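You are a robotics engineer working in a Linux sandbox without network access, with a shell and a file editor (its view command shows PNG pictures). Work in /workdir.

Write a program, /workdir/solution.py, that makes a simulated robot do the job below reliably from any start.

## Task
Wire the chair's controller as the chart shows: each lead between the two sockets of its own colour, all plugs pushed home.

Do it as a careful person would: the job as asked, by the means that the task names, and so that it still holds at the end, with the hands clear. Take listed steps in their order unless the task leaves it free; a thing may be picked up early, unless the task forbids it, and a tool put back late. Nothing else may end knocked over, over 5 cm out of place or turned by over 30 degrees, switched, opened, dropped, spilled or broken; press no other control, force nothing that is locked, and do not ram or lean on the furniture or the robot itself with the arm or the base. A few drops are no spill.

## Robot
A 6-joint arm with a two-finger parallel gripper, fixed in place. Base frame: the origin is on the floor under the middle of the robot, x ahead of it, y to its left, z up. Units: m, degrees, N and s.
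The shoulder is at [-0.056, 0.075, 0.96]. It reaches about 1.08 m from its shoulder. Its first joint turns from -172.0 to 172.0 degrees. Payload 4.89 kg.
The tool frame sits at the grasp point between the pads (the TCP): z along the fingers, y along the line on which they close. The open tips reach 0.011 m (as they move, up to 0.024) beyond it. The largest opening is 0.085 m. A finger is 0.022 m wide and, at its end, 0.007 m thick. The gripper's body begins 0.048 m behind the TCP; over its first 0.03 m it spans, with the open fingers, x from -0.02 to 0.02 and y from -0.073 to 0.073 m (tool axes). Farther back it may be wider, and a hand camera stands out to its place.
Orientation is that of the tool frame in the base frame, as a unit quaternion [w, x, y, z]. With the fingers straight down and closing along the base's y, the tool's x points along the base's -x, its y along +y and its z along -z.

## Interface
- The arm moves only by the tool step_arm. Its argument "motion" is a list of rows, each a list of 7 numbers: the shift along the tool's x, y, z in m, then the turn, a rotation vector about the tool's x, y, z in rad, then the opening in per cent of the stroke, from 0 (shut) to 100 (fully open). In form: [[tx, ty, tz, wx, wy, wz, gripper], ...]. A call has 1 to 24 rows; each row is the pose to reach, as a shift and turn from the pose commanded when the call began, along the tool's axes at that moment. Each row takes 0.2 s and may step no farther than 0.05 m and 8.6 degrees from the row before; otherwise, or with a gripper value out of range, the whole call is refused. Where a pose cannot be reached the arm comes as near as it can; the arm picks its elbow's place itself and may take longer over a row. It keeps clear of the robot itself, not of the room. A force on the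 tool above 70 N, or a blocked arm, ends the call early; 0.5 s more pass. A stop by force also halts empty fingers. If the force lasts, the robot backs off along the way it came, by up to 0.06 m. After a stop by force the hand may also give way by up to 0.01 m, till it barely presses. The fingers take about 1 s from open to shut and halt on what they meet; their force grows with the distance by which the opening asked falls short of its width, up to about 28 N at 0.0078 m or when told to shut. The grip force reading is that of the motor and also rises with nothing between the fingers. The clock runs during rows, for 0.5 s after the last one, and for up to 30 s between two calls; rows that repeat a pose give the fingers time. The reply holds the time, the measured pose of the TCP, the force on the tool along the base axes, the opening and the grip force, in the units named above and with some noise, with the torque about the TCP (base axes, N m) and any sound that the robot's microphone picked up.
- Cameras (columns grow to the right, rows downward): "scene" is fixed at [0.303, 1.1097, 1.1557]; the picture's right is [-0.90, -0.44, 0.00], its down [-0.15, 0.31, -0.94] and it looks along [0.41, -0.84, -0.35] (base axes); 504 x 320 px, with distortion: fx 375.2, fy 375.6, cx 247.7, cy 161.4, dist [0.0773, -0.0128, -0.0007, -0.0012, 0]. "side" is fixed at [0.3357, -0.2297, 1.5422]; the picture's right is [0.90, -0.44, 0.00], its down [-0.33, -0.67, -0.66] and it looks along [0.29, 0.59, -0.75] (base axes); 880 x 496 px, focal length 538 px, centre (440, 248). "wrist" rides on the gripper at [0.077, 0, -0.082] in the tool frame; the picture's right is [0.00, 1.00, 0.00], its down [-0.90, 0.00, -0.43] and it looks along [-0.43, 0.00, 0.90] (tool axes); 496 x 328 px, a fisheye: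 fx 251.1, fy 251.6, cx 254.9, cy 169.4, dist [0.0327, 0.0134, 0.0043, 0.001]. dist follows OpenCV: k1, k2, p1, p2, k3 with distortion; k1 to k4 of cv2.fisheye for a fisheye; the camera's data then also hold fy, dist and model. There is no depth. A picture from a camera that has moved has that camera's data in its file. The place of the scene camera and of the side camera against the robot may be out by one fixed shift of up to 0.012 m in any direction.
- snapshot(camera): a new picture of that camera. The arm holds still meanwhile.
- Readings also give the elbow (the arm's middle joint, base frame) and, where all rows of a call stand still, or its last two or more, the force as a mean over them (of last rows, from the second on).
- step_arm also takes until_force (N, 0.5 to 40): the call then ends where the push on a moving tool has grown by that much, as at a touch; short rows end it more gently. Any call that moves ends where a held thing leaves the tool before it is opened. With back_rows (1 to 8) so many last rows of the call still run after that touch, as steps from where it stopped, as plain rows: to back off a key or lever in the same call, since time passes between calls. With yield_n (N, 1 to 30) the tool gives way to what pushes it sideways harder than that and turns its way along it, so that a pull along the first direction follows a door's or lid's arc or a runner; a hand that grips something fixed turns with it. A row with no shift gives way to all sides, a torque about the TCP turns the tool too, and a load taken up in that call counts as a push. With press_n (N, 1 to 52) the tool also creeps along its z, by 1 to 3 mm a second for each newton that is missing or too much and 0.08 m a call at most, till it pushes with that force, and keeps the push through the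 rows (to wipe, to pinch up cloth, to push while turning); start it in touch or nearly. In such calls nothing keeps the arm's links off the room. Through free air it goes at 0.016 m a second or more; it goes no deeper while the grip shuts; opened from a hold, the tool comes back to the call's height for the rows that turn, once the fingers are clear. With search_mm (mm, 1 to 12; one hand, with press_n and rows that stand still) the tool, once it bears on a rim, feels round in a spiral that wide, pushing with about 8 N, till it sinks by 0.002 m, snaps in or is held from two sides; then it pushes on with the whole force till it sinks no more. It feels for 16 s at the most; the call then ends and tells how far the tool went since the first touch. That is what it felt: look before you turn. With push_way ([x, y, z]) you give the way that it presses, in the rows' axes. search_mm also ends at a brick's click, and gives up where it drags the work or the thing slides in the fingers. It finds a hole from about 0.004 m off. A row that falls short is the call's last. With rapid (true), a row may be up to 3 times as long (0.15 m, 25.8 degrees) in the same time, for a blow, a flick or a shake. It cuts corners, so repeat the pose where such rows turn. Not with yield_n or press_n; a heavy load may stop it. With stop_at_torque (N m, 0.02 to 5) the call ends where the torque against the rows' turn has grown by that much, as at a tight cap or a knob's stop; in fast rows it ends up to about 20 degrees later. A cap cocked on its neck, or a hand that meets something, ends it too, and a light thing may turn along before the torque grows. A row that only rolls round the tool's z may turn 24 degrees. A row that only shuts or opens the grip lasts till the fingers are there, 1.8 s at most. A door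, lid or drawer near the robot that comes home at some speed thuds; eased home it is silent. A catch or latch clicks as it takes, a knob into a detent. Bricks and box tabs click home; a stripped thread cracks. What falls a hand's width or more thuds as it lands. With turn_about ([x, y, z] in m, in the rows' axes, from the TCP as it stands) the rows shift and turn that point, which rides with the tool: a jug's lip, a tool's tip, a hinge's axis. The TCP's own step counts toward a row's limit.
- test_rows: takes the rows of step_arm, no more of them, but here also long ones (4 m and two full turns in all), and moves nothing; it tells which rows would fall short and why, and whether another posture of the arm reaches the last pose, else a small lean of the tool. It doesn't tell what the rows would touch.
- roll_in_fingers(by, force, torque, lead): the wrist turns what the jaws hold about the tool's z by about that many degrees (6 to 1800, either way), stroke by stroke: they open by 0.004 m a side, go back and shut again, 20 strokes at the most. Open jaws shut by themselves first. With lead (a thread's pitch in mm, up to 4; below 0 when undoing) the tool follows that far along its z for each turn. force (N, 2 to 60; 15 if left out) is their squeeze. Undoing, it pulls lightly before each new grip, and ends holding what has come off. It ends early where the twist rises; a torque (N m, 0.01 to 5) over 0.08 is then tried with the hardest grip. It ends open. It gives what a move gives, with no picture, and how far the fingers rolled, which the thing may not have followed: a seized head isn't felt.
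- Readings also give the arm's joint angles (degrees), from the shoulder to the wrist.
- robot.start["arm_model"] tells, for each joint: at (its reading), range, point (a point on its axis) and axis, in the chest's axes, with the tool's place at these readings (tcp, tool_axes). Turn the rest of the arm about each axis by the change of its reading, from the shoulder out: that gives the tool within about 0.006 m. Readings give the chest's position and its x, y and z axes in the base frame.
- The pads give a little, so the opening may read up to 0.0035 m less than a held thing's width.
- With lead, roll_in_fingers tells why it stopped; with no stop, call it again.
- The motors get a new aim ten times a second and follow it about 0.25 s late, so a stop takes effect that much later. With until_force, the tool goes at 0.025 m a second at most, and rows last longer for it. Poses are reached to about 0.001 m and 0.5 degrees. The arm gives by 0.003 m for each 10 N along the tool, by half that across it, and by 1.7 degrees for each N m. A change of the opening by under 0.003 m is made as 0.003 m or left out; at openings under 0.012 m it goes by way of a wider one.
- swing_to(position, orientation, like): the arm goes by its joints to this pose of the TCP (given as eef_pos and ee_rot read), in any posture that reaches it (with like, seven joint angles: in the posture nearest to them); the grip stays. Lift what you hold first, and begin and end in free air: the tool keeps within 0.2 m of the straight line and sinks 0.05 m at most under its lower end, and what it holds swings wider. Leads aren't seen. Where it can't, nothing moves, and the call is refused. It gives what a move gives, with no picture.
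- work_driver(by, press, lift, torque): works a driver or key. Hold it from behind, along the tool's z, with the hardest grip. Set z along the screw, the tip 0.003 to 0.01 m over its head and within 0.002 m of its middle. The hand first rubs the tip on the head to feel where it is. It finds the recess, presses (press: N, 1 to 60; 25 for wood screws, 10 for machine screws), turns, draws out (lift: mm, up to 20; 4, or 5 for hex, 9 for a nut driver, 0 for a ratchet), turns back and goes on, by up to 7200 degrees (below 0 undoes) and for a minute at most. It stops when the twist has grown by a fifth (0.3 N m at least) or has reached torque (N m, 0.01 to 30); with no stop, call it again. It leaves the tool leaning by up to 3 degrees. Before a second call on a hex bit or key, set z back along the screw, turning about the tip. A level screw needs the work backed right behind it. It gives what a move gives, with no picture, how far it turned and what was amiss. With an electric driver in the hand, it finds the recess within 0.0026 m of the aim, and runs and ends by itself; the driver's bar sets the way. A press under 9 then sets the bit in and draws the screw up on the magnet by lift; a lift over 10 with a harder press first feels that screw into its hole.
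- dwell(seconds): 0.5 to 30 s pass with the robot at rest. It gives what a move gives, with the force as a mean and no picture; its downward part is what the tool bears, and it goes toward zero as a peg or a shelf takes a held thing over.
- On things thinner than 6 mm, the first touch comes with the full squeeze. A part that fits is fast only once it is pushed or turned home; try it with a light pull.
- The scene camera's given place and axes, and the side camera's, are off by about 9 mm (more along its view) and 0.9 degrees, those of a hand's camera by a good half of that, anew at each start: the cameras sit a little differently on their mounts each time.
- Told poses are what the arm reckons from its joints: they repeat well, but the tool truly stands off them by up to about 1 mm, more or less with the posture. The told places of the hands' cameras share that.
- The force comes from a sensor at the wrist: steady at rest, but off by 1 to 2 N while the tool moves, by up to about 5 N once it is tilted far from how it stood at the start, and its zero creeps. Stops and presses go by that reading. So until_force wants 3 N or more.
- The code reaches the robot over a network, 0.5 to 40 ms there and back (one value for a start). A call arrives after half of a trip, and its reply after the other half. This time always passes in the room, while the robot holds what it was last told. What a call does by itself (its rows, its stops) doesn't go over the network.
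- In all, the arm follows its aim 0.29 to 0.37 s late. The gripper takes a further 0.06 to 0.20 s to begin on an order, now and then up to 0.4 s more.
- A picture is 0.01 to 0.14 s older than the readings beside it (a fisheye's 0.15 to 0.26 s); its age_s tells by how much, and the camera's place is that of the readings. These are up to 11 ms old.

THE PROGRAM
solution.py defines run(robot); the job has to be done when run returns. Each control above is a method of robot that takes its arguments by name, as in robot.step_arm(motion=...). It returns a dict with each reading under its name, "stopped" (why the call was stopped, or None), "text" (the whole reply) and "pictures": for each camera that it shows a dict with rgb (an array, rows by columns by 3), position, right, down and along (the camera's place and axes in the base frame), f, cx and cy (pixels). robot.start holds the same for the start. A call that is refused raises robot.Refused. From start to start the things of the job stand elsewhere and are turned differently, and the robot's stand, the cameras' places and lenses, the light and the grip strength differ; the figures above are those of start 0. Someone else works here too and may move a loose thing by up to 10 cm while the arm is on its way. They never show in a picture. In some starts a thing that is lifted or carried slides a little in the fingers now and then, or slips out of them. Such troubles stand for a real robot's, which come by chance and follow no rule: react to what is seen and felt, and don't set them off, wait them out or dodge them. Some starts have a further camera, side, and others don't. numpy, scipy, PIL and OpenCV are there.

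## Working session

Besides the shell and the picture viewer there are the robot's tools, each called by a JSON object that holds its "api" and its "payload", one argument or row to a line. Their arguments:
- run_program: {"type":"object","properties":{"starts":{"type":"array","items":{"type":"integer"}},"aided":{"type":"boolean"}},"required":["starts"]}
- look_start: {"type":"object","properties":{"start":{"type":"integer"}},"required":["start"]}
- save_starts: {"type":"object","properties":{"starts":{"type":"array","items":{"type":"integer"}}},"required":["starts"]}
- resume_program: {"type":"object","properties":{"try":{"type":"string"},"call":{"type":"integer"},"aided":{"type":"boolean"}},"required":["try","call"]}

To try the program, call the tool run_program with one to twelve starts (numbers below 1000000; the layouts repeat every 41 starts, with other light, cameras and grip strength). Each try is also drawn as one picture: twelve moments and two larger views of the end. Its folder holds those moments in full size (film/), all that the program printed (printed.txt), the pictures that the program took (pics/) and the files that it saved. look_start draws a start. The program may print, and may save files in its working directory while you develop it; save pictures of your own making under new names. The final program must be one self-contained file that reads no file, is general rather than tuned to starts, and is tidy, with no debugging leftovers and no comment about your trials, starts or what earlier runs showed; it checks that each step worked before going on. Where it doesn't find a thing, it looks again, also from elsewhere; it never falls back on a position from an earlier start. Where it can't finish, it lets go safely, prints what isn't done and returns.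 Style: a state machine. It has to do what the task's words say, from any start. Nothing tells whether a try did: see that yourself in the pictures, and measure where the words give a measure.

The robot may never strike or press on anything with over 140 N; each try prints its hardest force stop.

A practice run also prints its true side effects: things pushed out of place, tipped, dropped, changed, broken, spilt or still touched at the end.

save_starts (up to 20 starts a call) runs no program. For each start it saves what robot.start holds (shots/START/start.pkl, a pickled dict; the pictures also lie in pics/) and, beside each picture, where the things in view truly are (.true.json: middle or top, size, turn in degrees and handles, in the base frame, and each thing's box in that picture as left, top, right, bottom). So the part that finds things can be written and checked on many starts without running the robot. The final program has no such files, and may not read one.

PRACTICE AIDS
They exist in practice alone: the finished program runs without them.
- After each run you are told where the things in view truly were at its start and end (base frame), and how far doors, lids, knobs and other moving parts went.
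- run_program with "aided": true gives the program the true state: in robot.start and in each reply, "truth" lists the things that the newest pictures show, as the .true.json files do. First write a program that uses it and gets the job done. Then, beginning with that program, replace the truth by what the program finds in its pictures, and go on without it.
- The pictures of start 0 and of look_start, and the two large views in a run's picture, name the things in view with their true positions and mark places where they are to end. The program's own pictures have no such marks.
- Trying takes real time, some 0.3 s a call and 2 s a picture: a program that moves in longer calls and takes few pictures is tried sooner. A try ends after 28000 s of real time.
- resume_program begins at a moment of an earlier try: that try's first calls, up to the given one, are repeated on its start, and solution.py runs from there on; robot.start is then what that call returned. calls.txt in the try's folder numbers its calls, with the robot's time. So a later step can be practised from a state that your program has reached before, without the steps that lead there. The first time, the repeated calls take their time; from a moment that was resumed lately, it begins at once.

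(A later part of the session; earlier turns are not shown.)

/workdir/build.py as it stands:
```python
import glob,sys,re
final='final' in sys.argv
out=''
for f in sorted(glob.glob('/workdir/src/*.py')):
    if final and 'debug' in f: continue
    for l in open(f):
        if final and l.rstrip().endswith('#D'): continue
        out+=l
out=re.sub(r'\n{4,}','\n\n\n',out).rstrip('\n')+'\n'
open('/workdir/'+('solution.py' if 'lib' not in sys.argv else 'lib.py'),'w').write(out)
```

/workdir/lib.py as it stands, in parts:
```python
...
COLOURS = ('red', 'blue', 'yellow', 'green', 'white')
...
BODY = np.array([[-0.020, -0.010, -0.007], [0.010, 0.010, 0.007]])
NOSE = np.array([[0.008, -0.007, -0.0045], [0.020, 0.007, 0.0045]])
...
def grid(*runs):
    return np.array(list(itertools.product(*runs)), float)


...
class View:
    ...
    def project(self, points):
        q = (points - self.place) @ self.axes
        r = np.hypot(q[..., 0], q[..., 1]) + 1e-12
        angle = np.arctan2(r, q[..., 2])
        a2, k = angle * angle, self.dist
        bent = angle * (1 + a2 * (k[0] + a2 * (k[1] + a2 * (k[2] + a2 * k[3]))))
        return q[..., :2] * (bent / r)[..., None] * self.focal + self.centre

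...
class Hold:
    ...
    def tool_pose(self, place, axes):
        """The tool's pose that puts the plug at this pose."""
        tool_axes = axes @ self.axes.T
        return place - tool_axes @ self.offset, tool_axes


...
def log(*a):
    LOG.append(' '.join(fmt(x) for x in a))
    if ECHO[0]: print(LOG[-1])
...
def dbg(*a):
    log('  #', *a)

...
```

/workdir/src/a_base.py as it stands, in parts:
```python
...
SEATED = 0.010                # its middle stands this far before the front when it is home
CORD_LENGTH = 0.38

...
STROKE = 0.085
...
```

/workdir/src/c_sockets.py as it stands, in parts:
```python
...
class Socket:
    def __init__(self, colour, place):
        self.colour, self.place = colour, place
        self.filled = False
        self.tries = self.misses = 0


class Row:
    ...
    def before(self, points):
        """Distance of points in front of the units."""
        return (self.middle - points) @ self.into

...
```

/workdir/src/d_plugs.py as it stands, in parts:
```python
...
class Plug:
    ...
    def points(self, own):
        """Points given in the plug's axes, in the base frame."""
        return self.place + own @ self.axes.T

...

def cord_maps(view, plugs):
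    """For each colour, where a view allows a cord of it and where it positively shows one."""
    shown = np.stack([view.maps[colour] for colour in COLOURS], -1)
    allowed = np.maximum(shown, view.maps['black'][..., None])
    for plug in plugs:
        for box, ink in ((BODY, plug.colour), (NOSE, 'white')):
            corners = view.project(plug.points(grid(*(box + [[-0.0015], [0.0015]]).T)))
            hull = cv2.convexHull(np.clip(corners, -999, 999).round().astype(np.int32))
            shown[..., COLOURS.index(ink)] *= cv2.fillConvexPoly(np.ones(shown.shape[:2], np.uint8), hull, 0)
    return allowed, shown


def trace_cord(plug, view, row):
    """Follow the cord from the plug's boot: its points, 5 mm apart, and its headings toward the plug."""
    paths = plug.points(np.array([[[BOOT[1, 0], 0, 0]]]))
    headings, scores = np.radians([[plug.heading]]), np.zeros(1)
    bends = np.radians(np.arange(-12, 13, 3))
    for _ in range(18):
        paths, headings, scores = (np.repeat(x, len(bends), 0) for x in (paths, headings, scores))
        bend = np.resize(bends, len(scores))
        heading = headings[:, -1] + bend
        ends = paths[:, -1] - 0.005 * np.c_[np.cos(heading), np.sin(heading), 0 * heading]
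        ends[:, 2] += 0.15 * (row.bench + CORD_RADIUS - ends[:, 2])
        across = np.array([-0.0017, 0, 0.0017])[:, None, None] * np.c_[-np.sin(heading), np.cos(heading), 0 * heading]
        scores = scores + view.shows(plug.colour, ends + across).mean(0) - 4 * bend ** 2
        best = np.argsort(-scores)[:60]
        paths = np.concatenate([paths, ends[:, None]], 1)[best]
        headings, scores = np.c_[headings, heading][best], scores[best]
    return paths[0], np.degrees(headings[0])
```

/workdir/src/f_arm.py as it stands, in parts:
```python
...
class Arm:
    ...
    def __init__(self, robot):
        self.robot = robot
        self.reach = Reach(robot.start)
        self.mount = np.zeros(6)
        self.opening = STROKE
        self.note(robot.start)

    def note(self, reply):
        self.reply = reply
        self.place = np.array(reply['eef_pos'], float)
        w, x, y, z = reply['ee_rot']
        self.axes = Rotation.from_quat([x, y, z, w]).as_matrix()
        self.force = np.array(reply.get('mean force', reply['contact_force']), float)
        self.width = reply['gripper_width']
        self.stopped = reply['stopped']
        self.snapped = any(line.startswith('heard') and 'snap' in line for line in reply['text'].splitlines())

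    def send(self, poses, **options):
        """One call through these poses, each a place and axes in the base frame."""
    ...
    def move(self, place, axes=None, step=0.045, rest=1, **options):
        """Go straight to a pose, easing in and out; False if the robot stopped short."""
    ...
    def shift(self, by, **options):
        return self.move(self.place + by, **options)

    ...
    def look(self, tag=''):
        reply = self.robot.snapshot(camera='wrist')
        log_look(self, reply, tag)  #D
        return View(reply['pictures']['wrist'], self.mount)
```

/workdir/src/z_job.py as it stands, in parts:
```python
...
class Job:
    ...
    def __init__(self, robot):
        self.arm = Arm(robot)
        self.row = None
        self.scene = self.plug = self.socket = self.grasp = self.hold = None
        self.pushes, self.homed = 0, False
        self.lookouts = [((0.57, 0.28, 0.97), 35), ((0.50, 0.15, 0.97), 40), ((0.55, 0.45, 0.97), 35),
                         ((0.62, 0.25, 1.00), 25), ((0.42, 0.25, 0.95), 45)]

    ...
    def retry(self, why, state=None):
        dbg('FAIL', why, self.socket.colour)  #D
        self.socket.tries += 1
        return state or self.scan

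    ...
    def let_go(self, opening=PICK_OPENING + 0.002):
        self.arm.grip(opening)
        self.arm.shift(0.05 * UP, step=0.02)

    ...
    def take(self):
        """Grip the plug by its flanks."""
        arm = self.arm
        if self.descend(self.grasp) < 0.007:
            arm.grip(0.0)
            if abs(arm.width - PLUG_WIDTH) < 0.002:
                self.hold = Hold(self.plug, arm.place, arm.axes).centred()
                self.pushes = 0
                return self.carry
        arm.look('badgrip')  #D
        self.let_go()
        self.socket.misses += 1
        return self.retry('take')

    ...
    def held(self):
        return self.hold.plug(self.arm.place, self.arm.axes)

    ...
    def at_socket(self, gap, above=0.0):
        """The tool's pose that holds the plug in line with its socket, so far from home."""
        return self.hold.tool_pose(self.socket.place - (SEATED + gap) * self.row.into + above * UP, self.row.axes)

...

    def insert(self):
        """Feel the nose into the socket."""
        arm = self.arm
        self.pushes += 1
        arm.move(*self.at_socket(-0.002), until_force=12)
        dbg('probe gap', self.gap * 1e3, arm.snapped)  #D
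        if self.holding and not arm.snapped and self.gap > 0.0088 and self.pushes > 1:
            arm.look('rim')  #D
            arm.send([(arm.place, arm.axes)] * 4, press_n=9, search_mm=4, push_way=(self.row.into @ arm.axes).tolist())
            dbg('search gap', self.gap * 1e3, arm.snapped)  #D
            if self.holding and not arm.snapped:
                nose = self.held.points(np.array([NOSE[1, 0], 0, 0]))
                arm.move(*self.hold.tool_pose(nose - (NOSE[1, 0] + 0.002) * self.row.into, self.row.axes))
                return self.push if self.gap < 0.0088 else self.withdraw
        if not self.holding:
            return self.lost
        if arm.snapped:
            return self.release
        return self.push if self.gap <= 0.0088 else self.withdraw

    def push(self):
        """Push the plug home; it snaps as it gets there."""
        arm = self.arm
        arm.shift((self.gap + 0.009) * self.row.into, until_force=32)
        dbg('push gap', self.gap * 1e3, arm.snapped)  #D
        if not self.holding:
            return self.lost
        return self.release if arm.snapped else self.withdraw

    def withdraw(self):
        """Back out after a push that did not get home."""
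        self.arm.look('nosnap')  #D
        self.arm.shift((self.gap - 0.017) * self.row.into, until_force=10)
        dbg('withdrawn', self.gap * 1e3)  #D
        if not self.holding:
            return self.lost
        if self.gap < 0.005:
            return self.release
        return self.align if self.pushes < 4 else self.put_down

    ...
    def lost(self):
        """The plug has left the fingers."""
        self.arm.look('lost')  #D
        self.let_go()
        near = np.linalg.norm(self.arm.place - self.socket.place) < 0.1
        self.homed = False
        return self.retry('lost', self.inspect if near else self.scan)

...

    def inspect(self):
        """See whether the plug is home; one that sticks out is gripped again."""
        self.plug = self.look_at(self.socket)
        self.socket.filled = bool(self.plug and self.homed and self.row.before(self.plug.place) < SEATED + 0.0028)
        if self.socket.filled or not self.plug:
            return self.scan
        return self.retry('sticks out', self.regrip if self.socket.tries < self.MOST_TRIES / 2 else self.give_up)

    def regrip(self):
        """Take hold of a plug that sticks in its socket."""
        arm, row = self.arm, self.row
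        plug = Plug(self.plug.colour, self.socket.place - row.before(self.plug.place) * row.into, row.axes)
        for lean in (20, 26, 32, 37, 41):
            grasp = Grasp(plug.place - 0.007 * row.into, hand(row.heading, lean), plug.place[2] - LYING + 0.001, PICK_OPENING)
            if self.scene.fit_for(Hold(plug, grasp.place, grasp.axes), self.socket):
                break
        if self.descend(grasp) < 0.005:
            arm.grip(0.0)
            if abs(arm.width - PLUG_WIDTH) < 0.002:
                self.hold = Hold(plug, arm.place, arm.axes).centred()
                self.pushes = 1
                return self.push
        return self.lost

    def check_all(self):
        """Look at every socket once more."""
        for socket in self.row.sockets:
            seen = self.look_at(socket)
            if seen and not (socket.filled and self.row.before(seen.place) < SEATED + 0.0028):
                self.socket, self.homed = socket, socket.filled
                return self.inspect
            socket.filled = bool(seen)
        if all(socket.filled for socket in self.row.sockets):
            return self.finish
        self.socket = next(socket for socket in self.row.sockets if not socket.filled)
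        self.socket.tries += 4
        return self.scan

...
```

```bash
cd /workdir && python3 - <<'E'
import re
p='src/d_plugs.py'; s=open(p).read()
old=s[s.index("def cord_maps"):s.index("def trace_cord")]
new='''def cord_maps(view, plugs):
    """For each colour, where a view allows a cord of it and where it positively shows one."""
    shown = np.stack([view.maps[colour] for colour in COLOURS], -1)
    allowed = np.maximum(shown, view.maps['black'][..., None])
    white = COLOURS.index('white')
    shown[..., white] *= 1 - ndimage.maximum_filter(view.maps['red'], 7)  # red blurs into green as grey
    for plug in plugs:
        for box, ink in ((BODY, COLOURS.index(plug.colour)), (NOSE, white)):
            corners = view.project(plug.points(grid(*(box + [[-0.0015], [0.0015]]).T)))
            hull = cv2.convexHull(np.clip(corners, -999, 999).round().astype(np.int32))
            shown[..., ink] *= cv2.fillConvexPoly(np.ones(shown.shape[:2], np.uint8), hull, 0)
    return allowed, shown


'''
open(p,'w').write(s.replace(old,new))
E
python3 build.py lib && python3 t10.py; python3 build.py
```

```text
13 yellow [ 0.5  1.2  0.3 -0.5  0.4  0. ] 0.0 0.0 0.0 0.0 0.0 0.0 3.4
20 yellow [ 0.4  0.5  0.1 -0.1 -0.2 -0.3] 4.8 0.18 1.58 4.5 0.0 1.55 3.7
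   cord 0.40380856358474887 {'k': 4, 'lean': 10, 'back': 0, 'cords': 0.0} [-0.054  0.003  0.   ] 3.9
25 yellow [1.2 1.1 0.1 0.4 0.  0. ] 4.8 0.18 1.72 4.5 0.01 1.58 3.4
   cord 0.3805067420185698 {'k': 4, 'lean': 10, 'back': 0, 'cords': 0.0} [-0.025 -0.016  0.   ] 3.6
30 red [-0.2  1.1 -0.1 -0.4  0.1 -0.6] 0.0 0.0 0.0 0.0 0.0 0.0 3.8
38 red [ 0.4  1.1 -0.   0.1  0.3 -0.6] 0.0 0.0 0.0 0.0 0.0 0.0 3.2
46 yellow [ 0.5  0.7 -0.  -0.3  0.4  0.3] 4.5 0.02 1.72 4.5 0.0 1.5 3.0
   cord 0.5070039112410032 {'k': 5, 'lean': 10, 'back': 0, 'cords': 0.0} [-0.054  0.001  0.   ] 3.1
51 red [ 0.1  0.9 -0.  -0.   0.5 -0.5] 0.0 0.0 0.0 0.0 0.0 0.0 3.0
59 green [ 1.1  0.9 -0.3 -0.1 -1.   0.5] 0.0 0.0 0.0 0.0 0.0 0.0 3.0
67 green [ 0.5  0.6 -0.3  0.1 -0.4  0.1] 0.0 0.0 0.0 0.0 0.0 0.0 3.1
75 blue [ 0.2  1.2 -0.2 -0.3 -0.3  0.1] 0.6 0.0 0.0 0.6 0.0 0.0 2.6
83 blue [ 1.7  0.8 -0.1 -0.9 -0.7 -0.3] 0.6 0.0 0.0 0.6 0.0 0.0 2.5
91 blue [ 1.4 -0.1 -0.2 -0.6 -0.1 -0.4] 0.6 0.0 0.0 0.6 0.0 0.0 2.5
99 white [0.2 1.3 0.4 0.1 0.6 0.1] 0.0 0.0 0.0 0.0 0.0 0.0 2.1
105 white [ 0.5  1.2  0.4 -0.3  0.4 -0.2] 0.0 0.01 0.0 0.0 0.0 0.0 2.2
113 white [-0.4  0.5  0.3 -0.9  0.4 -0.2] 1.2 0.0 0.1 0.0 0.03 0.0 2.3
120 yellow [ 1.   0.7 -0.3 -0.2 -0.1 -0.3] 4.8 0.09 1.44 4.5 0.0 1.37 1.3
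125 yellow [ 0.4  0.8 -0.3 -0.7  0.2  0.2] 4.5 0.02 1.02 4.5 0.0 1.5 1.2
130 yellow [ 1.4  2.5 -0.4 -0.1 -0.   4.1] 4.8 0.13 1.29 4.5 0.0 1.63 1.2
135 yellow [ 0.8  2.7 -0.4 -0.1  0.3  4.6] 4.5 0.01 1.21 4.5 0.0 1.68 1.1
140 yellow [ 0.5  0.8 -0.1 -1.  -0.2 -0.3] 4.5 0.03 0.98 4.5 0.0 1.7 1.1
```

{"api": "run_program", "payload": {
  "starts": [1,0],
  "aided": true
}}

```text
start 1: the program ran to its end; ended at 509 s after 320 calls; force stops 0; side effects: none; picture: runs/010_start1/film.png
truly, at the start (base frame, m): red lead middle [0.615, 0.57, 0.743]; red plug middle [0.717, 0.486, 0.747], turned -106.0 degrees; red plug middle [0.748, 0.585, 0.747], turned -108.0 degrees; blue lead middle [0.562, 0.644, 0.745]; blue plug middle [0.69, 0.632, 0.747], turned -69.0 degrees; blue plug middle [0.664, 0.735, 0.747], turned -70.0 degrees; yellow lead middle [0.575, 0.357, 0.743]; yellow plug middle [0.68, 0.437, 0.747], turned -76.0 degrees; yellow plug middle [0.706, 0.336, 0.747], turned -76.0 degrees; green lead middle [0.559, 0.193, 0.743]; green plug middle [0.672, 0.263, 0.747], turned -82.0 degrees; green plug middle [0.687, 0.16, 0.747], turned -82.0 degrees; white lead middle [0.547, 0.007, 0.743]; white plug middle [0.672, 0.05, 0.747], turned -94.0 degrees; white plug middle [0.665, -0.054, 0.747], turned -94.0 degrees
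truly, at the end (base frame, m): red lead middle [0.68, 0.488, 0.762]; red plug middle [0.8, 0.434, 0.782], turned -90.0 degrees; red plug middle [0.8, 0.545, 0.782], turned -90.0 degrees; blue lead middle [0.704, 0.539, 0.771]; blue plug middle [0.8, 0.392, 0.782], turned -90.0 degrees; blue plug middle [0.8, 0.685, 0.782], turned -90.0 degrees; yellow lead middle [0.681, 0.246, 0.762]; yellow plug middle [0.8, 0.308, 0.782], turned -90.0 degrees; yellow plug middle [0.8, 0.185, 0.782], turned -90.0 degrees; green lead middle [0.695, 0.222, 0.766]; green plug middle [0.8, 0.35, 0.782], turned -90.0 degrees; green plug middle [0.8, 0.092, 0.782], turned -90.0 degrees; white lead middle [0.696, 0.134, 0.77]; white plug middle [0.8, 0.266, 0.782], turned -90.0 degrees; white plug middle [0.8, 0.0, 0.782], turned -90.0 degrees; limit switch middle [1.006, 0.852, 0.753], turned -90.0 degrees
All leads are wired. 0 509

start 0: the program ran to its end; ended at 490 s after 322 calls; force stops 0; side effects: none; picture: runs/010_start0/film.png
truly, at the start (base frame, m): red lead middle [0.615, 0.517, 0.743]; red plug middle [0.73, 0.45, 0.747], turned -97.0 degrees; red plug middle [0.743, 0.553, 0.747], turned -97.0 degrees; blue lead middle [0.519, 0.631, 0.743]; blue plug middle [0.646, 0.595, 0.747], turned -83.0 degrees; blue plug middle [0.633, 0.698, 0.747], turned -83.0 degrees; yellow lead middle [0.648, 0.329, 0.743]; yellow plug middle [0.771, 0.377, 0.747], turned -92.0 degrees; yellow plug middle [0.768, 0.273, 0.747], turned -92.0 degrees; green lead middle [0.587, 0.201, 0.743]; green plug middle [0.706, 0.258, 0.747], turned -88.0 degrees; green plug middle [0.711, 0.154, 0.747], turned -88.0 degrees; white lead middle [0.548, 0.052, 0.743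]; white plug middle [0.681, 0.059, 0.747], turned -110.0 degrees; white plug middle [0.645, -0.039, 0.747], turned -110.0 degrees
truly, at the end (base frame, m): red lead middle [0.68, 0.488, 0.761]; red plug middle [0.8, 0.434, 0.782], turned -90.0 degrees; red plug middle [0.8, 0.545, 0.782], turned -90.0 degrees; blue lead middle [0.704, 0.539, 0.771]; blue plug middle [0.8, 0.392, 0.782], turned -90.0 degrees; blue plug middle [0.8, 0.685, 0.782], turned -90.0 degrees; yellow lead middle [0.68, 0.247, 0.762]; yellow plug middle [0.799, 0.308, 0.782], turned -89.0 degrees; yellow plug middle [0.8, 0.185, 0.782], turned -90.0 degrees; green lead middle [0.694, 0.225, 0.765]; green plug middle [0.8, 0.35, 0.782], turned -90.0 degrees; green plug middle [0.798, 0.093, 0.782], turned -94.0 degrees; white lead middle [0.695, 0.131, 0.769]; white plug middle [0.798, 0.265, 0.782], turned -86.0 degrees; white plug middle [0.8, 0.0, 0.782], turned -90.0 degrees
All leads are wired. 0 490
```

```bash
cd /workdir && grep -v '^    mv\|^    look\|^STATE\|option' runs/010_start0/log.txt | cut -c1-170; ls runs/010_start0
```

```text
  # misfit 0.135 [-0.7357 -2.5516  5.4215  3.5225  1.2358 -6.7779] [0.81   0.3253 0.7821]
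  # inks [0.0435 0.025  0.0218 0.0336 0.0461 0.0662 0.015  0.042  0.0184 0.0143] ['white', 'green', 'yellow', 'white', 'yellow', 'green', 'blue', 'red', 'red', 'blue']
  # found 10 of 10 []
  # chosen yellow [0.7692 0.273  0.7468] -2 to [0.8099 0.1848 0.7821]
  # hover 0.9723 [0.7678 0.2731 0.7472] err [-0.2  0.   0.2][ 0.1 -0.2  1.1]
  # grasp (np.float64(0.0), {'along': -0.005, 'lean': 20, 'yaw': 0, 'roll': 0, 'low': 0.0, 'high': 0.0})
  # short [ 0.1693  0.3379 -0.5189]
  # back out
  # in hand 0.9704 [ 0.0421 -0.4746  0.0154] [-0.0444  0.2984 -0.0757] err [-0.9 -0.6  0.6][ 0.3 -0.6  0.1]
  # probe gap 9.9636 False
  # withdrawn 17.2635
  # in hand 0.9643 [0.1044 0.2961 0.1152] [ 0.001  -0.2736 -0.0482] err [-0.2 -0.4  0.3][-0.1 -0.4 -0. ]
  # probe gap 3.1754 False
  # push gap 0.3794 True
  # seat yellow (0.83, np.float64(-0.3), 'err [ 0.2 -0.3  0.1][-0.1  0.1  0.3]')
  # found 9 of 9 []
  # chosen yellow [0.773  0.3761 0.7469] 14 to [0.8099 0.3076 0.7821]
  # hover 0.9686 [0.7722 0.3761 0.7471] err [0.2 0.  0.1][0.1 0.1 0.3]
  # grasp (np.float64(0.6), {'along': -0.013, 'lean': 20, 'yaw': 0, 'roll': 0, 'low': 0.0, 'high': 0.0})
  # short [0.7964 0.4729 0.2129]
  # back out
  # in hand 0.8808 [ 0.0079 -0.4251  0.0626] [-0.0128 -0.4662  0.1308] err [-0.5 -0.7  0.3][-0.1  0.2  0.1]
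  # probe gap 1.3693 True
  # seat yellow (0.73, np.float64(1.2), 'err [-0.2 -0.4  0.1][-0.  -0.2  0.5]')
  # found 8 of 8 []
  # chosen red [0.7303 0.4493 0.7468] -8 to [0.81   0.4337 0.782 ]
  # hover 0.9519 [0.7292 0.4497 0.747 ] err [-0.8 -0.4 -0. ][-0.2  0.  -0.5]
  # grasp (np.float64(0.0), {'along': -0.005, 'lean': 20, 'yaw': 0, 'roll': 0, 'low': 0.0, 'high': 0.0})
  # short [ 0.1199 -0.0038  0.4613]
  # in hand 0.9427 [ 0.3682 -0.3843  0.6005] [0.0642 0.0273 0.0083] err [-0.3 -0.2  0.7][0.2 0.4 0. ]
  # probe gap 4.1364 False
  # push gap -0.0428 True
  # seat red (0.79, np.float64(0.6), 'err [-0.6 -0.2  0.1][0.1 0.  0.1]')
  # found 7 of 7 []
  # chosen red [0.743  0.5529 0.7468] -7 to [0.8101 0.5447 0.7821]
  # hover 0.9342 [0.7428 0.5529 0.7471] err [-0.2 -0.1  0.1][-0.2 -0.4  0.3]
  # grasp (np.float64(0.0), {'along': -0.005, 'lean': 20, 'yaw': 0, 'roll': 0, 'low': 0.0, 'high': 0.0})
  # short [ 0.2996  0.1656 -0.1355]
  # in hand 0.9546 [ 0.1088 -0.2773  0.2197] [ 0.0275  0.4066 -0.0839] err [ 0.5 -0.6  0.6][0.3 0.4 0.1]
  # probe gap 2.7573 False
  # push gap -0.052 True
  # seat red (0.88, np.float64(0.4), 'err [-0.4 -0.2  0.1][-0.1  0.2  0.2]')
  # found 6 of 6 []
  # chosen green [0.711  0.1535 0.7469] 2 to [0.81   0.0917 0.782 ]
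  # hover 0.9841 [0.7112 0.1541 0.7468] err [ 0.2  0.  -0.2][ 0.  -0.9  0.4]
  # grasp (np.float64(0.0), {'along': -0.005, 'lean': 20, 'yaw': 0, 'roll': 0, 'low': 0.0, 'high': 0.0})
  # short [0.2827 0.0911 0.4059]
  # in hand 0.8927 [-0.0115 -0.1894  0.0002] [ 0.0234  0.8906 -0.0519] err [ 0.8 -0.4  0.4][-0.2 -0.1 -0.1]
  # probe gap 1.7877 True
  # seat green (0.96, np.float64(1.9), 'err [ 0.  -0.2  0. ][ 0.1  0.  -0.1]')
  # found 5 of 5 []
  # chosen green [0.696  0.262  0.7467] 18 to [0.8099 0.3496 0.7821]
  # hover 0.9673 [0.6961 0.2625 0.7467] err [ 0.9 -0.8 -0.3][ 0.3 -0.4  0.1]
  # grasp (np.float64(0.0), {'along': -0.005, 'lean': 20, 'yaw': 0, 'roll': 0, 'low': 0.0, 'high': 0.0})
  # short [ 0.0704 -0.3169 -0.1711]
  # in hand 0.9891 [ 0.114  -0.2054  0.2264] [-0.0225  0.8629  0.0252] err [0.7 0.3 0.3][-0.2 -0.1 -0. ]
  # probe gap 3.5772 False
  # push gap -0.4004 True
  # seat green (0.82, np.float64(0.2), 'err [-0.2 -0.1  0.1][-0.1  0.4 -0.1]')
  # found 4 of 4 []
  # chosen white [0.6813 0.0586 0.7469] -20 to [0.8099 0.2656 0.7821]
  # hover 0.8508 [0.6807 0.0587 0.7475] err [-0.2 -0.4  0.5][-0.4  0.1  0.2]
  # grasp (np.float64(0.0), {'along': -0.005, 'lean': 20, 'yaw': 0, 'roll': 0, 'low': 0.0, 'high': 0.0})
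  # short [ 0.5601  0.1022 -0.4411]
  # in hand 0.7015 [-0.2533 -0.5112 -0.3907] [-0.0185 -0.6553 -0.142 ] err [-0.3 -0.2 -0.2][-0.3 -0.6 -0.1]
  # probe gap 2.0664 True
  # seat white (0.87, np.float64(1.6), 'err [ 0.3 -0.5  0.2][-0.2  0.2  0.2]')
  # found 3 of 3 []
  # chosen white [ 0.6486 -0.0364  0.7469] -74 to [ 0.81   -0.0004  0.7821]
  # hover 0.8905 [ 0.6477 -0.0349  0.7474] err [-0.1 -0.3  0.4][-0.6  0.1 -0.3]
  # grasp (np.float64(0.0), {'along': -0.005, 'lean': 20, 'yaw': 0, 'roll': 0, 'low': 0.0, 'high': 0.0})
  # short [ 0.0831  0.7152 -0.2886]
  # in hand 0.7181 [-0.0593 -0.5325 -0.0709] [-0.0022  0.2186 -0.0913] err [-0.4 -0.4  0.1][-0.3 -0.  -0.3]
  # probe gap 2.2462 False
  # push gap 0.1049 True
  # seat white (0.88, np.float64(0.1), 'err [-0.2 -0.6  0.2][0.  0.  0.3]')
  # found 2 of 2 []
  # chosen blue [0.6466 0.5941 0.7467] 7 to [0.8099 0.3916 0.782 ]
  # hover 0.9811 [0.6472 0.5953 0.7468] err [ 1.2  0.1 -0.2][-0.3 -0.5 -0.1]
  # grasp (np.float64(0.0), {'along': -0.005, 'lean': 20, 'yaw': 0, 'roll': 0, 'low': 0.0, 'high': 0.0})
  # short [-0.0703  0.5888  0.4781]
  # in hand 0.9623 [-0.0677 -0.4206  0.0357] [0.0148 0.2115 0.0417] err [ 1.1 -0.1 -0.8][-0.1  0.2  0.2]
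  # probe gap 3.0244 False
  # push gap -0.6457 True
  # seat blue (0.79, np.float64(-0.1), 'err [ 0.1 -0.2  0.1][-0.1 -0.6 -0.2]')
  # found 1 of 1 []
  # chosen blue [0.6394 0.6938 0.7467] 75 to [0.8102 0.6846 0.7823]
  # hover 0.9416 [0.6403 0.6948 0.7469] err [ 0.9 -0.1 -0.1][-0.5 -0.4  0. ]
  # grasp (np.float64(0.57), {'along': -0.005, 'lean': 37, 'yaw': 0, 'roll': 0, 'low': 0.0, 'high': 0.0})
  # short [ 0.2046 -0.3748  0.3498]
  # in hand 0.8763 [ 0.1407 -0.3588  0.9693] [-0.0512 -0.6428  0.0878] err [0.6 0.2 1. ][-0.2 -1.7  0.1]
  # probe gap 3.6058 False
  # push gap -0.8466 True
  # seat blue (0.75, np.float64(0.9), 'err [-0.8  0.1  0.4][-0.1  1.2 -0.3]')
  # seat white (0.91, np.float64(0.4), 'err [-0.5 -0.1  0.2][-0.2  0.3 -0.1]')
  # seat green (0.94, np.float64(2.1), 'err [-0.1 -0.2  0. ][-0.   0.2  0.5]')
  # seat yellow (0.85, np.float64(0.0), 'err [-0.1 -0.4  0.1][0.1 1.  0.1]')
  # seat white (0.9, np.float64(1.7), 'err [ 0.1 -1.   0.3][-0.  -0.  -0.7]')
  # seat yellow (0.73, np.float64(0.6), 'err [ 0.4 -0.3  0.1][-0.1  0.7 -0.7]')
  # seat green (0.83, np.float64(0.5), 'err [-0.5 -0.1  0.1][-0.   0.5 -0.2]')
  # seat blue (0.81, np.float64(-0.1), 'err [ 0.1 -0.1  0.1][-0.  -1.1 -0.2]')
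  # seat red (0.78, np.float64(0.4), 'err [-0.4 -0.1  0.1][ 0.1  0.1 -0.3]')
  # seat red (0.89, np.float64(0.1), 'err [-0.  -0.2  0.2][0.2 0.2 0.2]')
  # seat blue (0.74, np.float64(0.5), 'err [-0.4 -0.3  0.4][ 0.1  0.3 -0.2]')
real time 257
calls.txt
film
film.png
log.txt
pics
printed.txt
shots.pkl
solution.py
```

View /workdir/runs/010_start0/film.png

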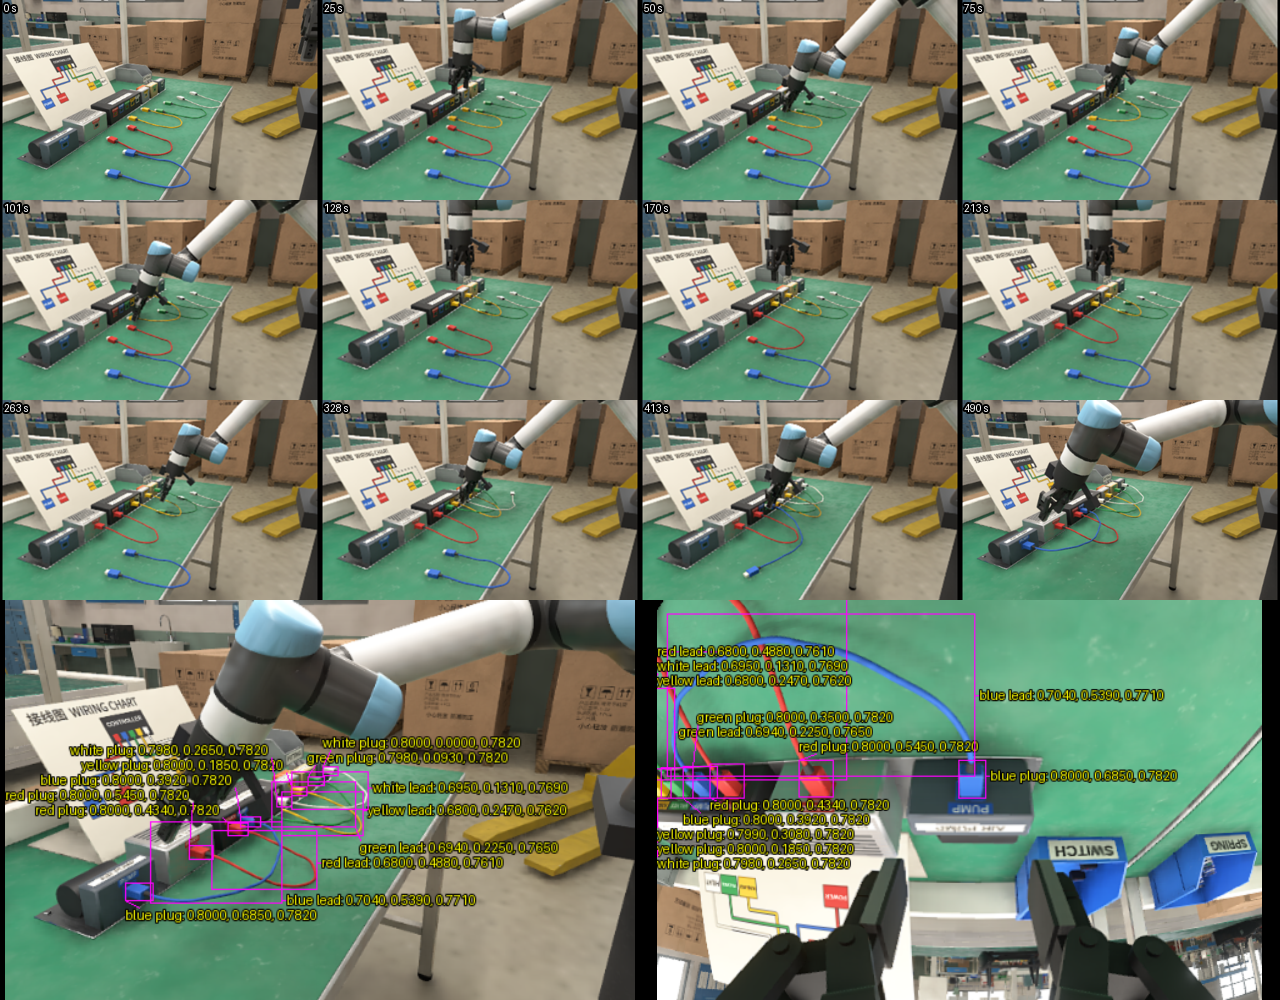

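```bash
cd /workdir && grep -A12 'STATE insert' runs/010_start0/log.txt | grep -v 'STATE\|look' | cut -c1-230 | head -40; grep 'probe gap\|push gap\|seat' runs/010_start1/log.txt | cut -c1-120
```

```text
    mv 43 t 66.3 [0.7769, 0.1851, 0.8015] err [-12.   -0.1  -0.2] [-0.1 -0.1  0.1] F [ 0.   0.1 -1. ] w 0.02 {'until_force': 12} ["stopped in row 2: the force on the tool changed by as much as was asked; the commanded pose now lie
  # probe gap 9.9636 False
    mv 45 t 67.6 [0.7696, 0.1848, 0.8018] err [-0.3 -0.3  0.3] [0. 0. 0.] F [-0.5  0.6 -1.2] w 0.02 {'until_force': 10} 
  # withdrawn 17.2635
  # in hand 0.9643 [0.1044 0.2961 0.1152] [ 0.001  -0.2736 -0.0482] err [-0.2 -0.4  0.3][-0.1 -0.4 -0. ]
    mv 47 t 69.1 [0.772, 0.185, 0.8017] err [0.1 0.1 0.1] [-0.1 -0.3  0. ] F [-0.9  0.8 -2.2] w 0.02  
    mv 48 t 70.6 [0.7839, 0.1851, 0.8022] err [-5.   0.2  0.6] [ 0.3  0.5 -0. ] F [ 4.6  0.9 -2.9] w 0.02 {'until_force': 12} ["stopped in row 3: the force on the tool changed by as much as was asked; the commanded pose now lies o
  # probe gap 3.1754 False
    mv 49 t 71.9 [0.7871, 0.1853, 0.8025] err [-9.   0.2  0.3] [-0.1  1.2 -0. ] F [-24.1  -1.1   1.6] w 0.02 {'until_force': 32} ['heard: snap']
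  # push gap 0.3794 True
    mv 50 t 73.2 [0.787, 0.1853, 0.8023] err [ 3.4 -0.  -0.2] [-0.  -0.3 -0. ] F [-15.9  -0.6   1.5] w 0.02  
    mv 51 t 75.1 [0.7869, 0.1853, 0.8024] err [-0.1  0.   0.1] [ 0.  -0.1 -0. ] F [-0.6  0.5 -1.9] w 0.03  
    mv 52 t 76.7 [0.7905, 0.1849, 0.8518] err [ 3.6 -0.4 -0.6] [ 0.2 -0.5  0. ] F [-0.5  0.3 -1.6] w 0.03  
    mv 53 t 78. [0.7748, 0.1852, 0.8573] err [-0.1  0.4  0.2] [-0.4  0.1  0.1] F [-0.2  0.6 -0.6] w 0.05  
--
    mv 77 t 115.7 [0.7788, 0.3081, 0.8026] err [-3.2  0.1  0.3] [-0.1  0.2  0.2] F [ 7.8  0.8 -4.1] w 0.02 {'until_force': 12} ['heard: snap', "stopped in row 3: the force on the tool changed by as much as was asked; the commanded
  # probe gap 1.3693 True
    mv 78 t 117.6 [0.7789, 0.3081, 0.8026] err [0.1 0.  0. ] [-0.1 -0.  -0. ] F [-1.2 -0.1 -1.3] w 0.03  
    mv 79 t 119.3 [0.7754, 0.3078, 0.8526] err [-3.5 -0.3  0. ] [ 0.   0.1 -0.1] F [-0.2  0.6 -1.4] w 0.03  
    mv 80 t 120.5 [0.7748, 0.3077, 0.857] err [-0.1  0.1 -0.1] [0.  0.1 0. ] F [-0.7  0.1 -1.5] w 0.05  
  # seat yellow (0.73, np.float64(1.2), 'err [-0.2 -0.4  0.1][-0.  -0.2  0.5]')
    mv 82 t 121.6 [0.7746, 0.3079, 0.8677] err [-0.2  0.2  0.2] [0. 0. 0.] F [-0.4  0.2 -1.7] w 0.0848  
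    mv 83 t 124.1 [0.6857, 0.0421, 0.9514] err [ 0.8 -0.1 -0.7] [ 0.2 -0.1  0.1] F [-1.1  0.4 -0.9] w 0.0848  
--
    mv 103 t 154.9 [0.7828, 0.4342, 0.8024] err [-6.   0.1  0.7] [0.3 0.4 0.2] F [-0.3  0.9 -1.9] w 0.02 {'until_force': 12} ["stopped in row 3: the force on the tool changed by as much as was asked; the commanded pose now lies on
  # probe gap 4.1364 False
    mv 104 t 156.3 [0.7873, 0.4345, 0.8022] err [-8.6  0.3 -0.2] [-0.5  0.9 -0.1] F [-25.5  -4.7   4.1] w 0.02 {'until_force': 32} ['heard: snap']
  # push gap -0.0428 True
    mv 105 t 157.5 [0.7872, 0.4344, 0.8021] err [ 3.7 -0.1 -0.1] [ 0.1 -0.2  0. ] F [-14.9  -2.2   1.1] w 0.02  
    mv 106 t 159.4 [0.7871, 0.4345, 0.8021] err [-0.1  0.1  0. ] [0. 0. 0.] F [-1.3  0.3 -1.3] w 0.03  
    mv 107 t 161.1 [0.7905, 0.4342, 0.8515] err [ 3.4 -0.3 -0.6] [ 0.3 -0.5  0.1] F [-0.8  0.1 -2.4] w 0.03  
    mv 108 t 162.3 [0.7757, 0.4336, 0.8573] err [ 0.7 -0.1  0.3] [-0.  -0.2  0.1] F [-0.4  0.8 -1.1] w 0.05  
--
    mv 131 t 200.2 [0.7843, 0.5455, 0.8018] err [-4.8  0.6 -0.2] [-0.1  0.1 -0.1] F [ 5.5  1.5 -2.8] w 0.02 {'until_force': 12} ["stopped in row 3: the force on the tool changed by as much as was asked; the commanded pose now lies
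  # probe gap 2.7573 False
    mv 132 t 201.5 [0.7874, 0.5459, 0.8021] err [-8.7  0.4  0.3] [-0.3  0.8 -0.1] F [-21.8  -5.5   2.4] w 0.02 {'until_force': 32} ['heard: snap']
  # push gap -0.052 True
    mv 133 t 202.8 [0.7873, 0.5458, 0.802] err [ 3.1 -0.1 -0.1] [ 0.1 -0.2  0. ] F [-11.8  -1.8   1.6] w 0.02  
    mv 134 t 204.7 [0.7871, 0.5458, 0.8019] err [-0.2  0.  -0.1] [-0.  -0.1  0.1] F [-1.7  0.  -1.4] w 0.03  
    mv 135 t 206.3 [0.7907, 0.5453, 0.8516] err [ 3.6 -0.5 -0.3] [0. 0. 0.] F [-0.5  0.1 -1.8] w 0.03  
  # probe gap 3.4262 False
  # push gap -0.6505 True
    look 16 seat call 48
  # seat yellow (0.79, np.float64(-0.2), 'err [0.1 1.  0.2][-0.2 -0.1 -0.2]')
  # probe gap 3.5613 False
  # push gap -0.8131 True
    look 23 seat call 76
  # seat yellow (0.65, np.float64(-0.4), 'err [0.4 0.7 0.1][ 0.   0.  -0.2]')
  # probe gap 3.9737 False
  # push gap -0.2842 True
    look 30 seat call 104
  # seat red (0.7, np.float64(-1.0), 'err [ 1.1  0.9 -0. ][-0.1  0.2 -0.4]')
  # probe gap 6.486 False
  # push gap 0.0383 True
    look 37 seat call 132
  # seat red (0.87, np.float64(-0.7), 'err [1.  0.7 0. ][-0.1 -1.  -0.1]')
  # probe gap 7.7258 False
  # push gap -0.8358 True
    look 44 seat call 160
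  # seat green (0.78, np.float64(-0.3), 'err [0.3 0.6 0.1][-0.1 -1.   0.1]')
  # probe gap 8.0723 False
  # push gap -1.2458 True
    look 51 seat call 188
  # seat green (0.91, np.float64(-0.8), 'err [0.6 0.7 0.2][ 0.1 -0.5  0.1]')
  # probe gap 4.021 False
  # push gap -0.5163 True
    look 58 seat call 216
  # seat white (0.86, np.float64(-0.5), 'err [0.4 0.8 0.1][-0.1  0.7 -0. ]')
  # probe gap 1.7968 False
  # push gap -0.0873 True
    look 65 seat call 244
  # seat white (0.84, np.float64(-0.8), 'err [0.5 0.2 0.2][ 0.   0.6 -0. ]')
  # probe gap 3.2102 False
  # push gap -0.4373 True
    look 72 seat call 272
  # seat blue (0.63, np.float64(-0.5), 'err [ 0.6  0.6 -0. ][ 0.  -0.6 -0.1]')
  # probe gap 6.4011 False
  # push gap -1.9079 True
    look 79 seat call 299
  # seat blue (0.69, np.float64(0.4), 'err [-0.1  0.8  0.2][-0.1  0.6 -0.2]')
    look 80 seat call 301
  # seat white (0.88, np.float64(-0.2), 'err [-0.1  0.3  0.2][-0.   0.6 -0.2]')
    look 81 seat call 303
  # seat green (0.91, np.float64(-1.1), 'err [0.9 0.4 0.2][ 0.  -1.1  0.3]')
    look 82 seat call 305
  # seat yellow (0.81, np.float64(-0.8), 'err [0.7 0.9 0.2][-0.1  0.6 -0.5]')
    look 83 seat call 307
  # seat white (0.87, np.float64(-0.5), 'err [0.5 1.  0.1][-0.2  0.6 -0.2]')
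    look 84 seat call 309
  # seat yellow (0.62, np.float64(-0.2), 'err [0.2 0.8 0.1][-0.1 -0.1 -0.5]')
    look 85 seat call 311
  # seat green (0.79, np.float64(-0.1), 'err [0.2 0.8 0.1][-0.   0.1 -0.2]')
    look 86 seat call 313
  # seat blue (0.69, np.float64(-0.3), 'err [ 0.3  0.7 -0. ][-0.  -0.3 -1. ]')
    look 87 seat call 315
  # seat red (0.69, np.float64(-0.7), 'err [ 0.8  0.9 -0. ][-0.2  0.3 -0.2]')
    look 88 seat call 317
  # seat red (0.85, np.float64(-0.7), 'err [ 0.9  0.9 -0. ][-0.2  0.2 -0.2]')
    look 89 seat call 319
  # seat blue (0.68, np.float64(0.3), 'err [0.  0.9 0.2][-0.1  0.6 -0.1]')
```

```bash
cd /workdir && python3 - <<'E'
p='src/z_job.py'; s=open(p).read()
old=s[s.index("    def insert(self):"):s.index("    def withdraw(self):")]
new='''    def insert(self):
        """Feel the nose into the socket."""
        arm = self.arm
        self.pushes += 1
        arm.snapped = False
        arm.move(*self.at_socket(-0.002), until_force=12)
        dbg('probe gap', self.gap * 1e3, arm.snapped)  #D
        if self.holding and self.gap > NOSE_IN and self.pushes > 1:
            arm.look('rim')  #D
            arm.send([(arm.place, arm.axes)] * 4, press_n=9, search_mm=4, push_way=(self.row.into @ arm.axes).tolist())
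            dbg('search gap', self.gap * 1e3, arm.snapped)  #D
            if self.holding and not arm.snapped:
                nose = self.held.points(np.array([NOSE[1, 0], 0, 0]))
                arm.move(*self.hold.tool_pose(nose - (NOSE[1, 0] + 0.002) * self.row.into, self.row.axes))
        if not self.holding:
            return self.lost
        return self.push if self.gap <= NOSE_IN else self.withdraw

    def push(self):
        """Push the plug firmly against its stop; it snaps shortly before."""
        arm = self.arm
        arm.shift((self.gap + 0.011) * self.row.into, until_force=32)
        dbg('push gap', self.gap * 1e3, arm.snapped, arm.force)  #D
        if not self.holding:
            return self.lost
        return self.release if arm.snapped or self.socket.latched else self.withdraw

'''
s=s.replace(old,new)
s=s.replace('''        self.homed = False
        return self.retry('lost',''','''        return self.retry('lost',''')
s=s.replace('''        self.let_go()
        self.homed = True
        return self.inspect''','''        self.let_go()
        self.socket.latched += 1
        return self.inspect''')
s=s.replace('''        self.socket.filled = bool(self.plug and self.homed and self.row.before(self.plug.place) < SEATED + 0.0028)
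        if self.socket.filled or not self.plug:
            return self.scan
''','''        self.socket.filled = self.is_home(self.plug, self.socket)
        if not self.plug:
            self.socket.latched = 0
        if self.socket.filled or not self.plug:
            return self.scan
''')
s=s.replace('''    def inspect(self):''','''    def is_home(self, plug, socket):
        """A plug is home if it was pushed till it latched and no gap shows; a second push settles doubts."""
        allowed = 0.0015 if socket.latched < 2 else 0.003
        return bool(plug and socket.latched and self.row.before(plug.place) < SEATED + allowed)

    def inspect(self):''')
s=s.replace('''            if seen and not (socket.filled and self.row.before(seen.place) < SEATED + 0.0028):
                self.socket, self.homed = socket, socket.filled
                return self.inspect''','''            if seen and not self.is_home(seen, socket):
                self.socket = socket
                return self.inspect''')
s=s.replace("self.pushes, self.homed = 0, False","self.pushes = 0")
s=s.replace('''                self.pushes = 1
                return self.push''','''                self.pushes, arm.snapped = 1, False
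                return self.push''')
open(p,'w').write(s)
p='src/f_arm.py'; s=open(p).read()
s=s.replace("self.snapped = any(","self.snapped |= any(").replace("        self.opening = STROKE\n","        self.opening = STROKE\n        self.snapped = False\n")
open(p,'w').write(s)
p='src/c_sockets.py'; s=open(p).read()
s=s.replace("self.tries = self.misses = 0","self.tries = self.misses = self.latched = 0")
open(p,'w').write(s)
p='src/a_base.py'; s=open(p).read()
s=s.replace("CORD_LENGTH = 0.38","NOSE_IN = 0.0088              # nearer to home than this, the nose is past the socket's rim\nCORD_LENGTH = 0.38")
open(p,'w').write(s)
E
grep -n homed src/*.py; python3 build.py
cat > rep.sh <<'E'
#!/bin/bash
# summary of a batch: failures and extremes
for d in runs/$1_start*; do
 echo "== $d $(cat $d/printed.txt | tail -1 | cut -c1-80) | $(grep -m1 misfit $d/log.txt | cut -c1-20) | seat $(grep '# seat' $d/log.txt | grep -o 'np.float64([-0-9.]*)' | tr -d 'npfloat()' | sed 's/^\.64//' | sort -n | sed -n '1p;$p' | tr '\n' ' ')"
 grep -n 'FAIL\|Traceback\|Error\|search gap\|withdrawn\|# pull\|seat.*None' $d/log.txt | cut -c1-110
done
E
chmod +x rep.sh; ./rep.sh 010
```

```text
== runs/010_start0 All leads are wired. 0 490 |   # misfit 0.135 [-0 | seat -0.3 2.1 
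76:  # withdrawn 17.2635
== runs/010_start1 All leads are wired. 0 509 |   # misfit 0.1467 [  | seat -1.1 0.4 
```

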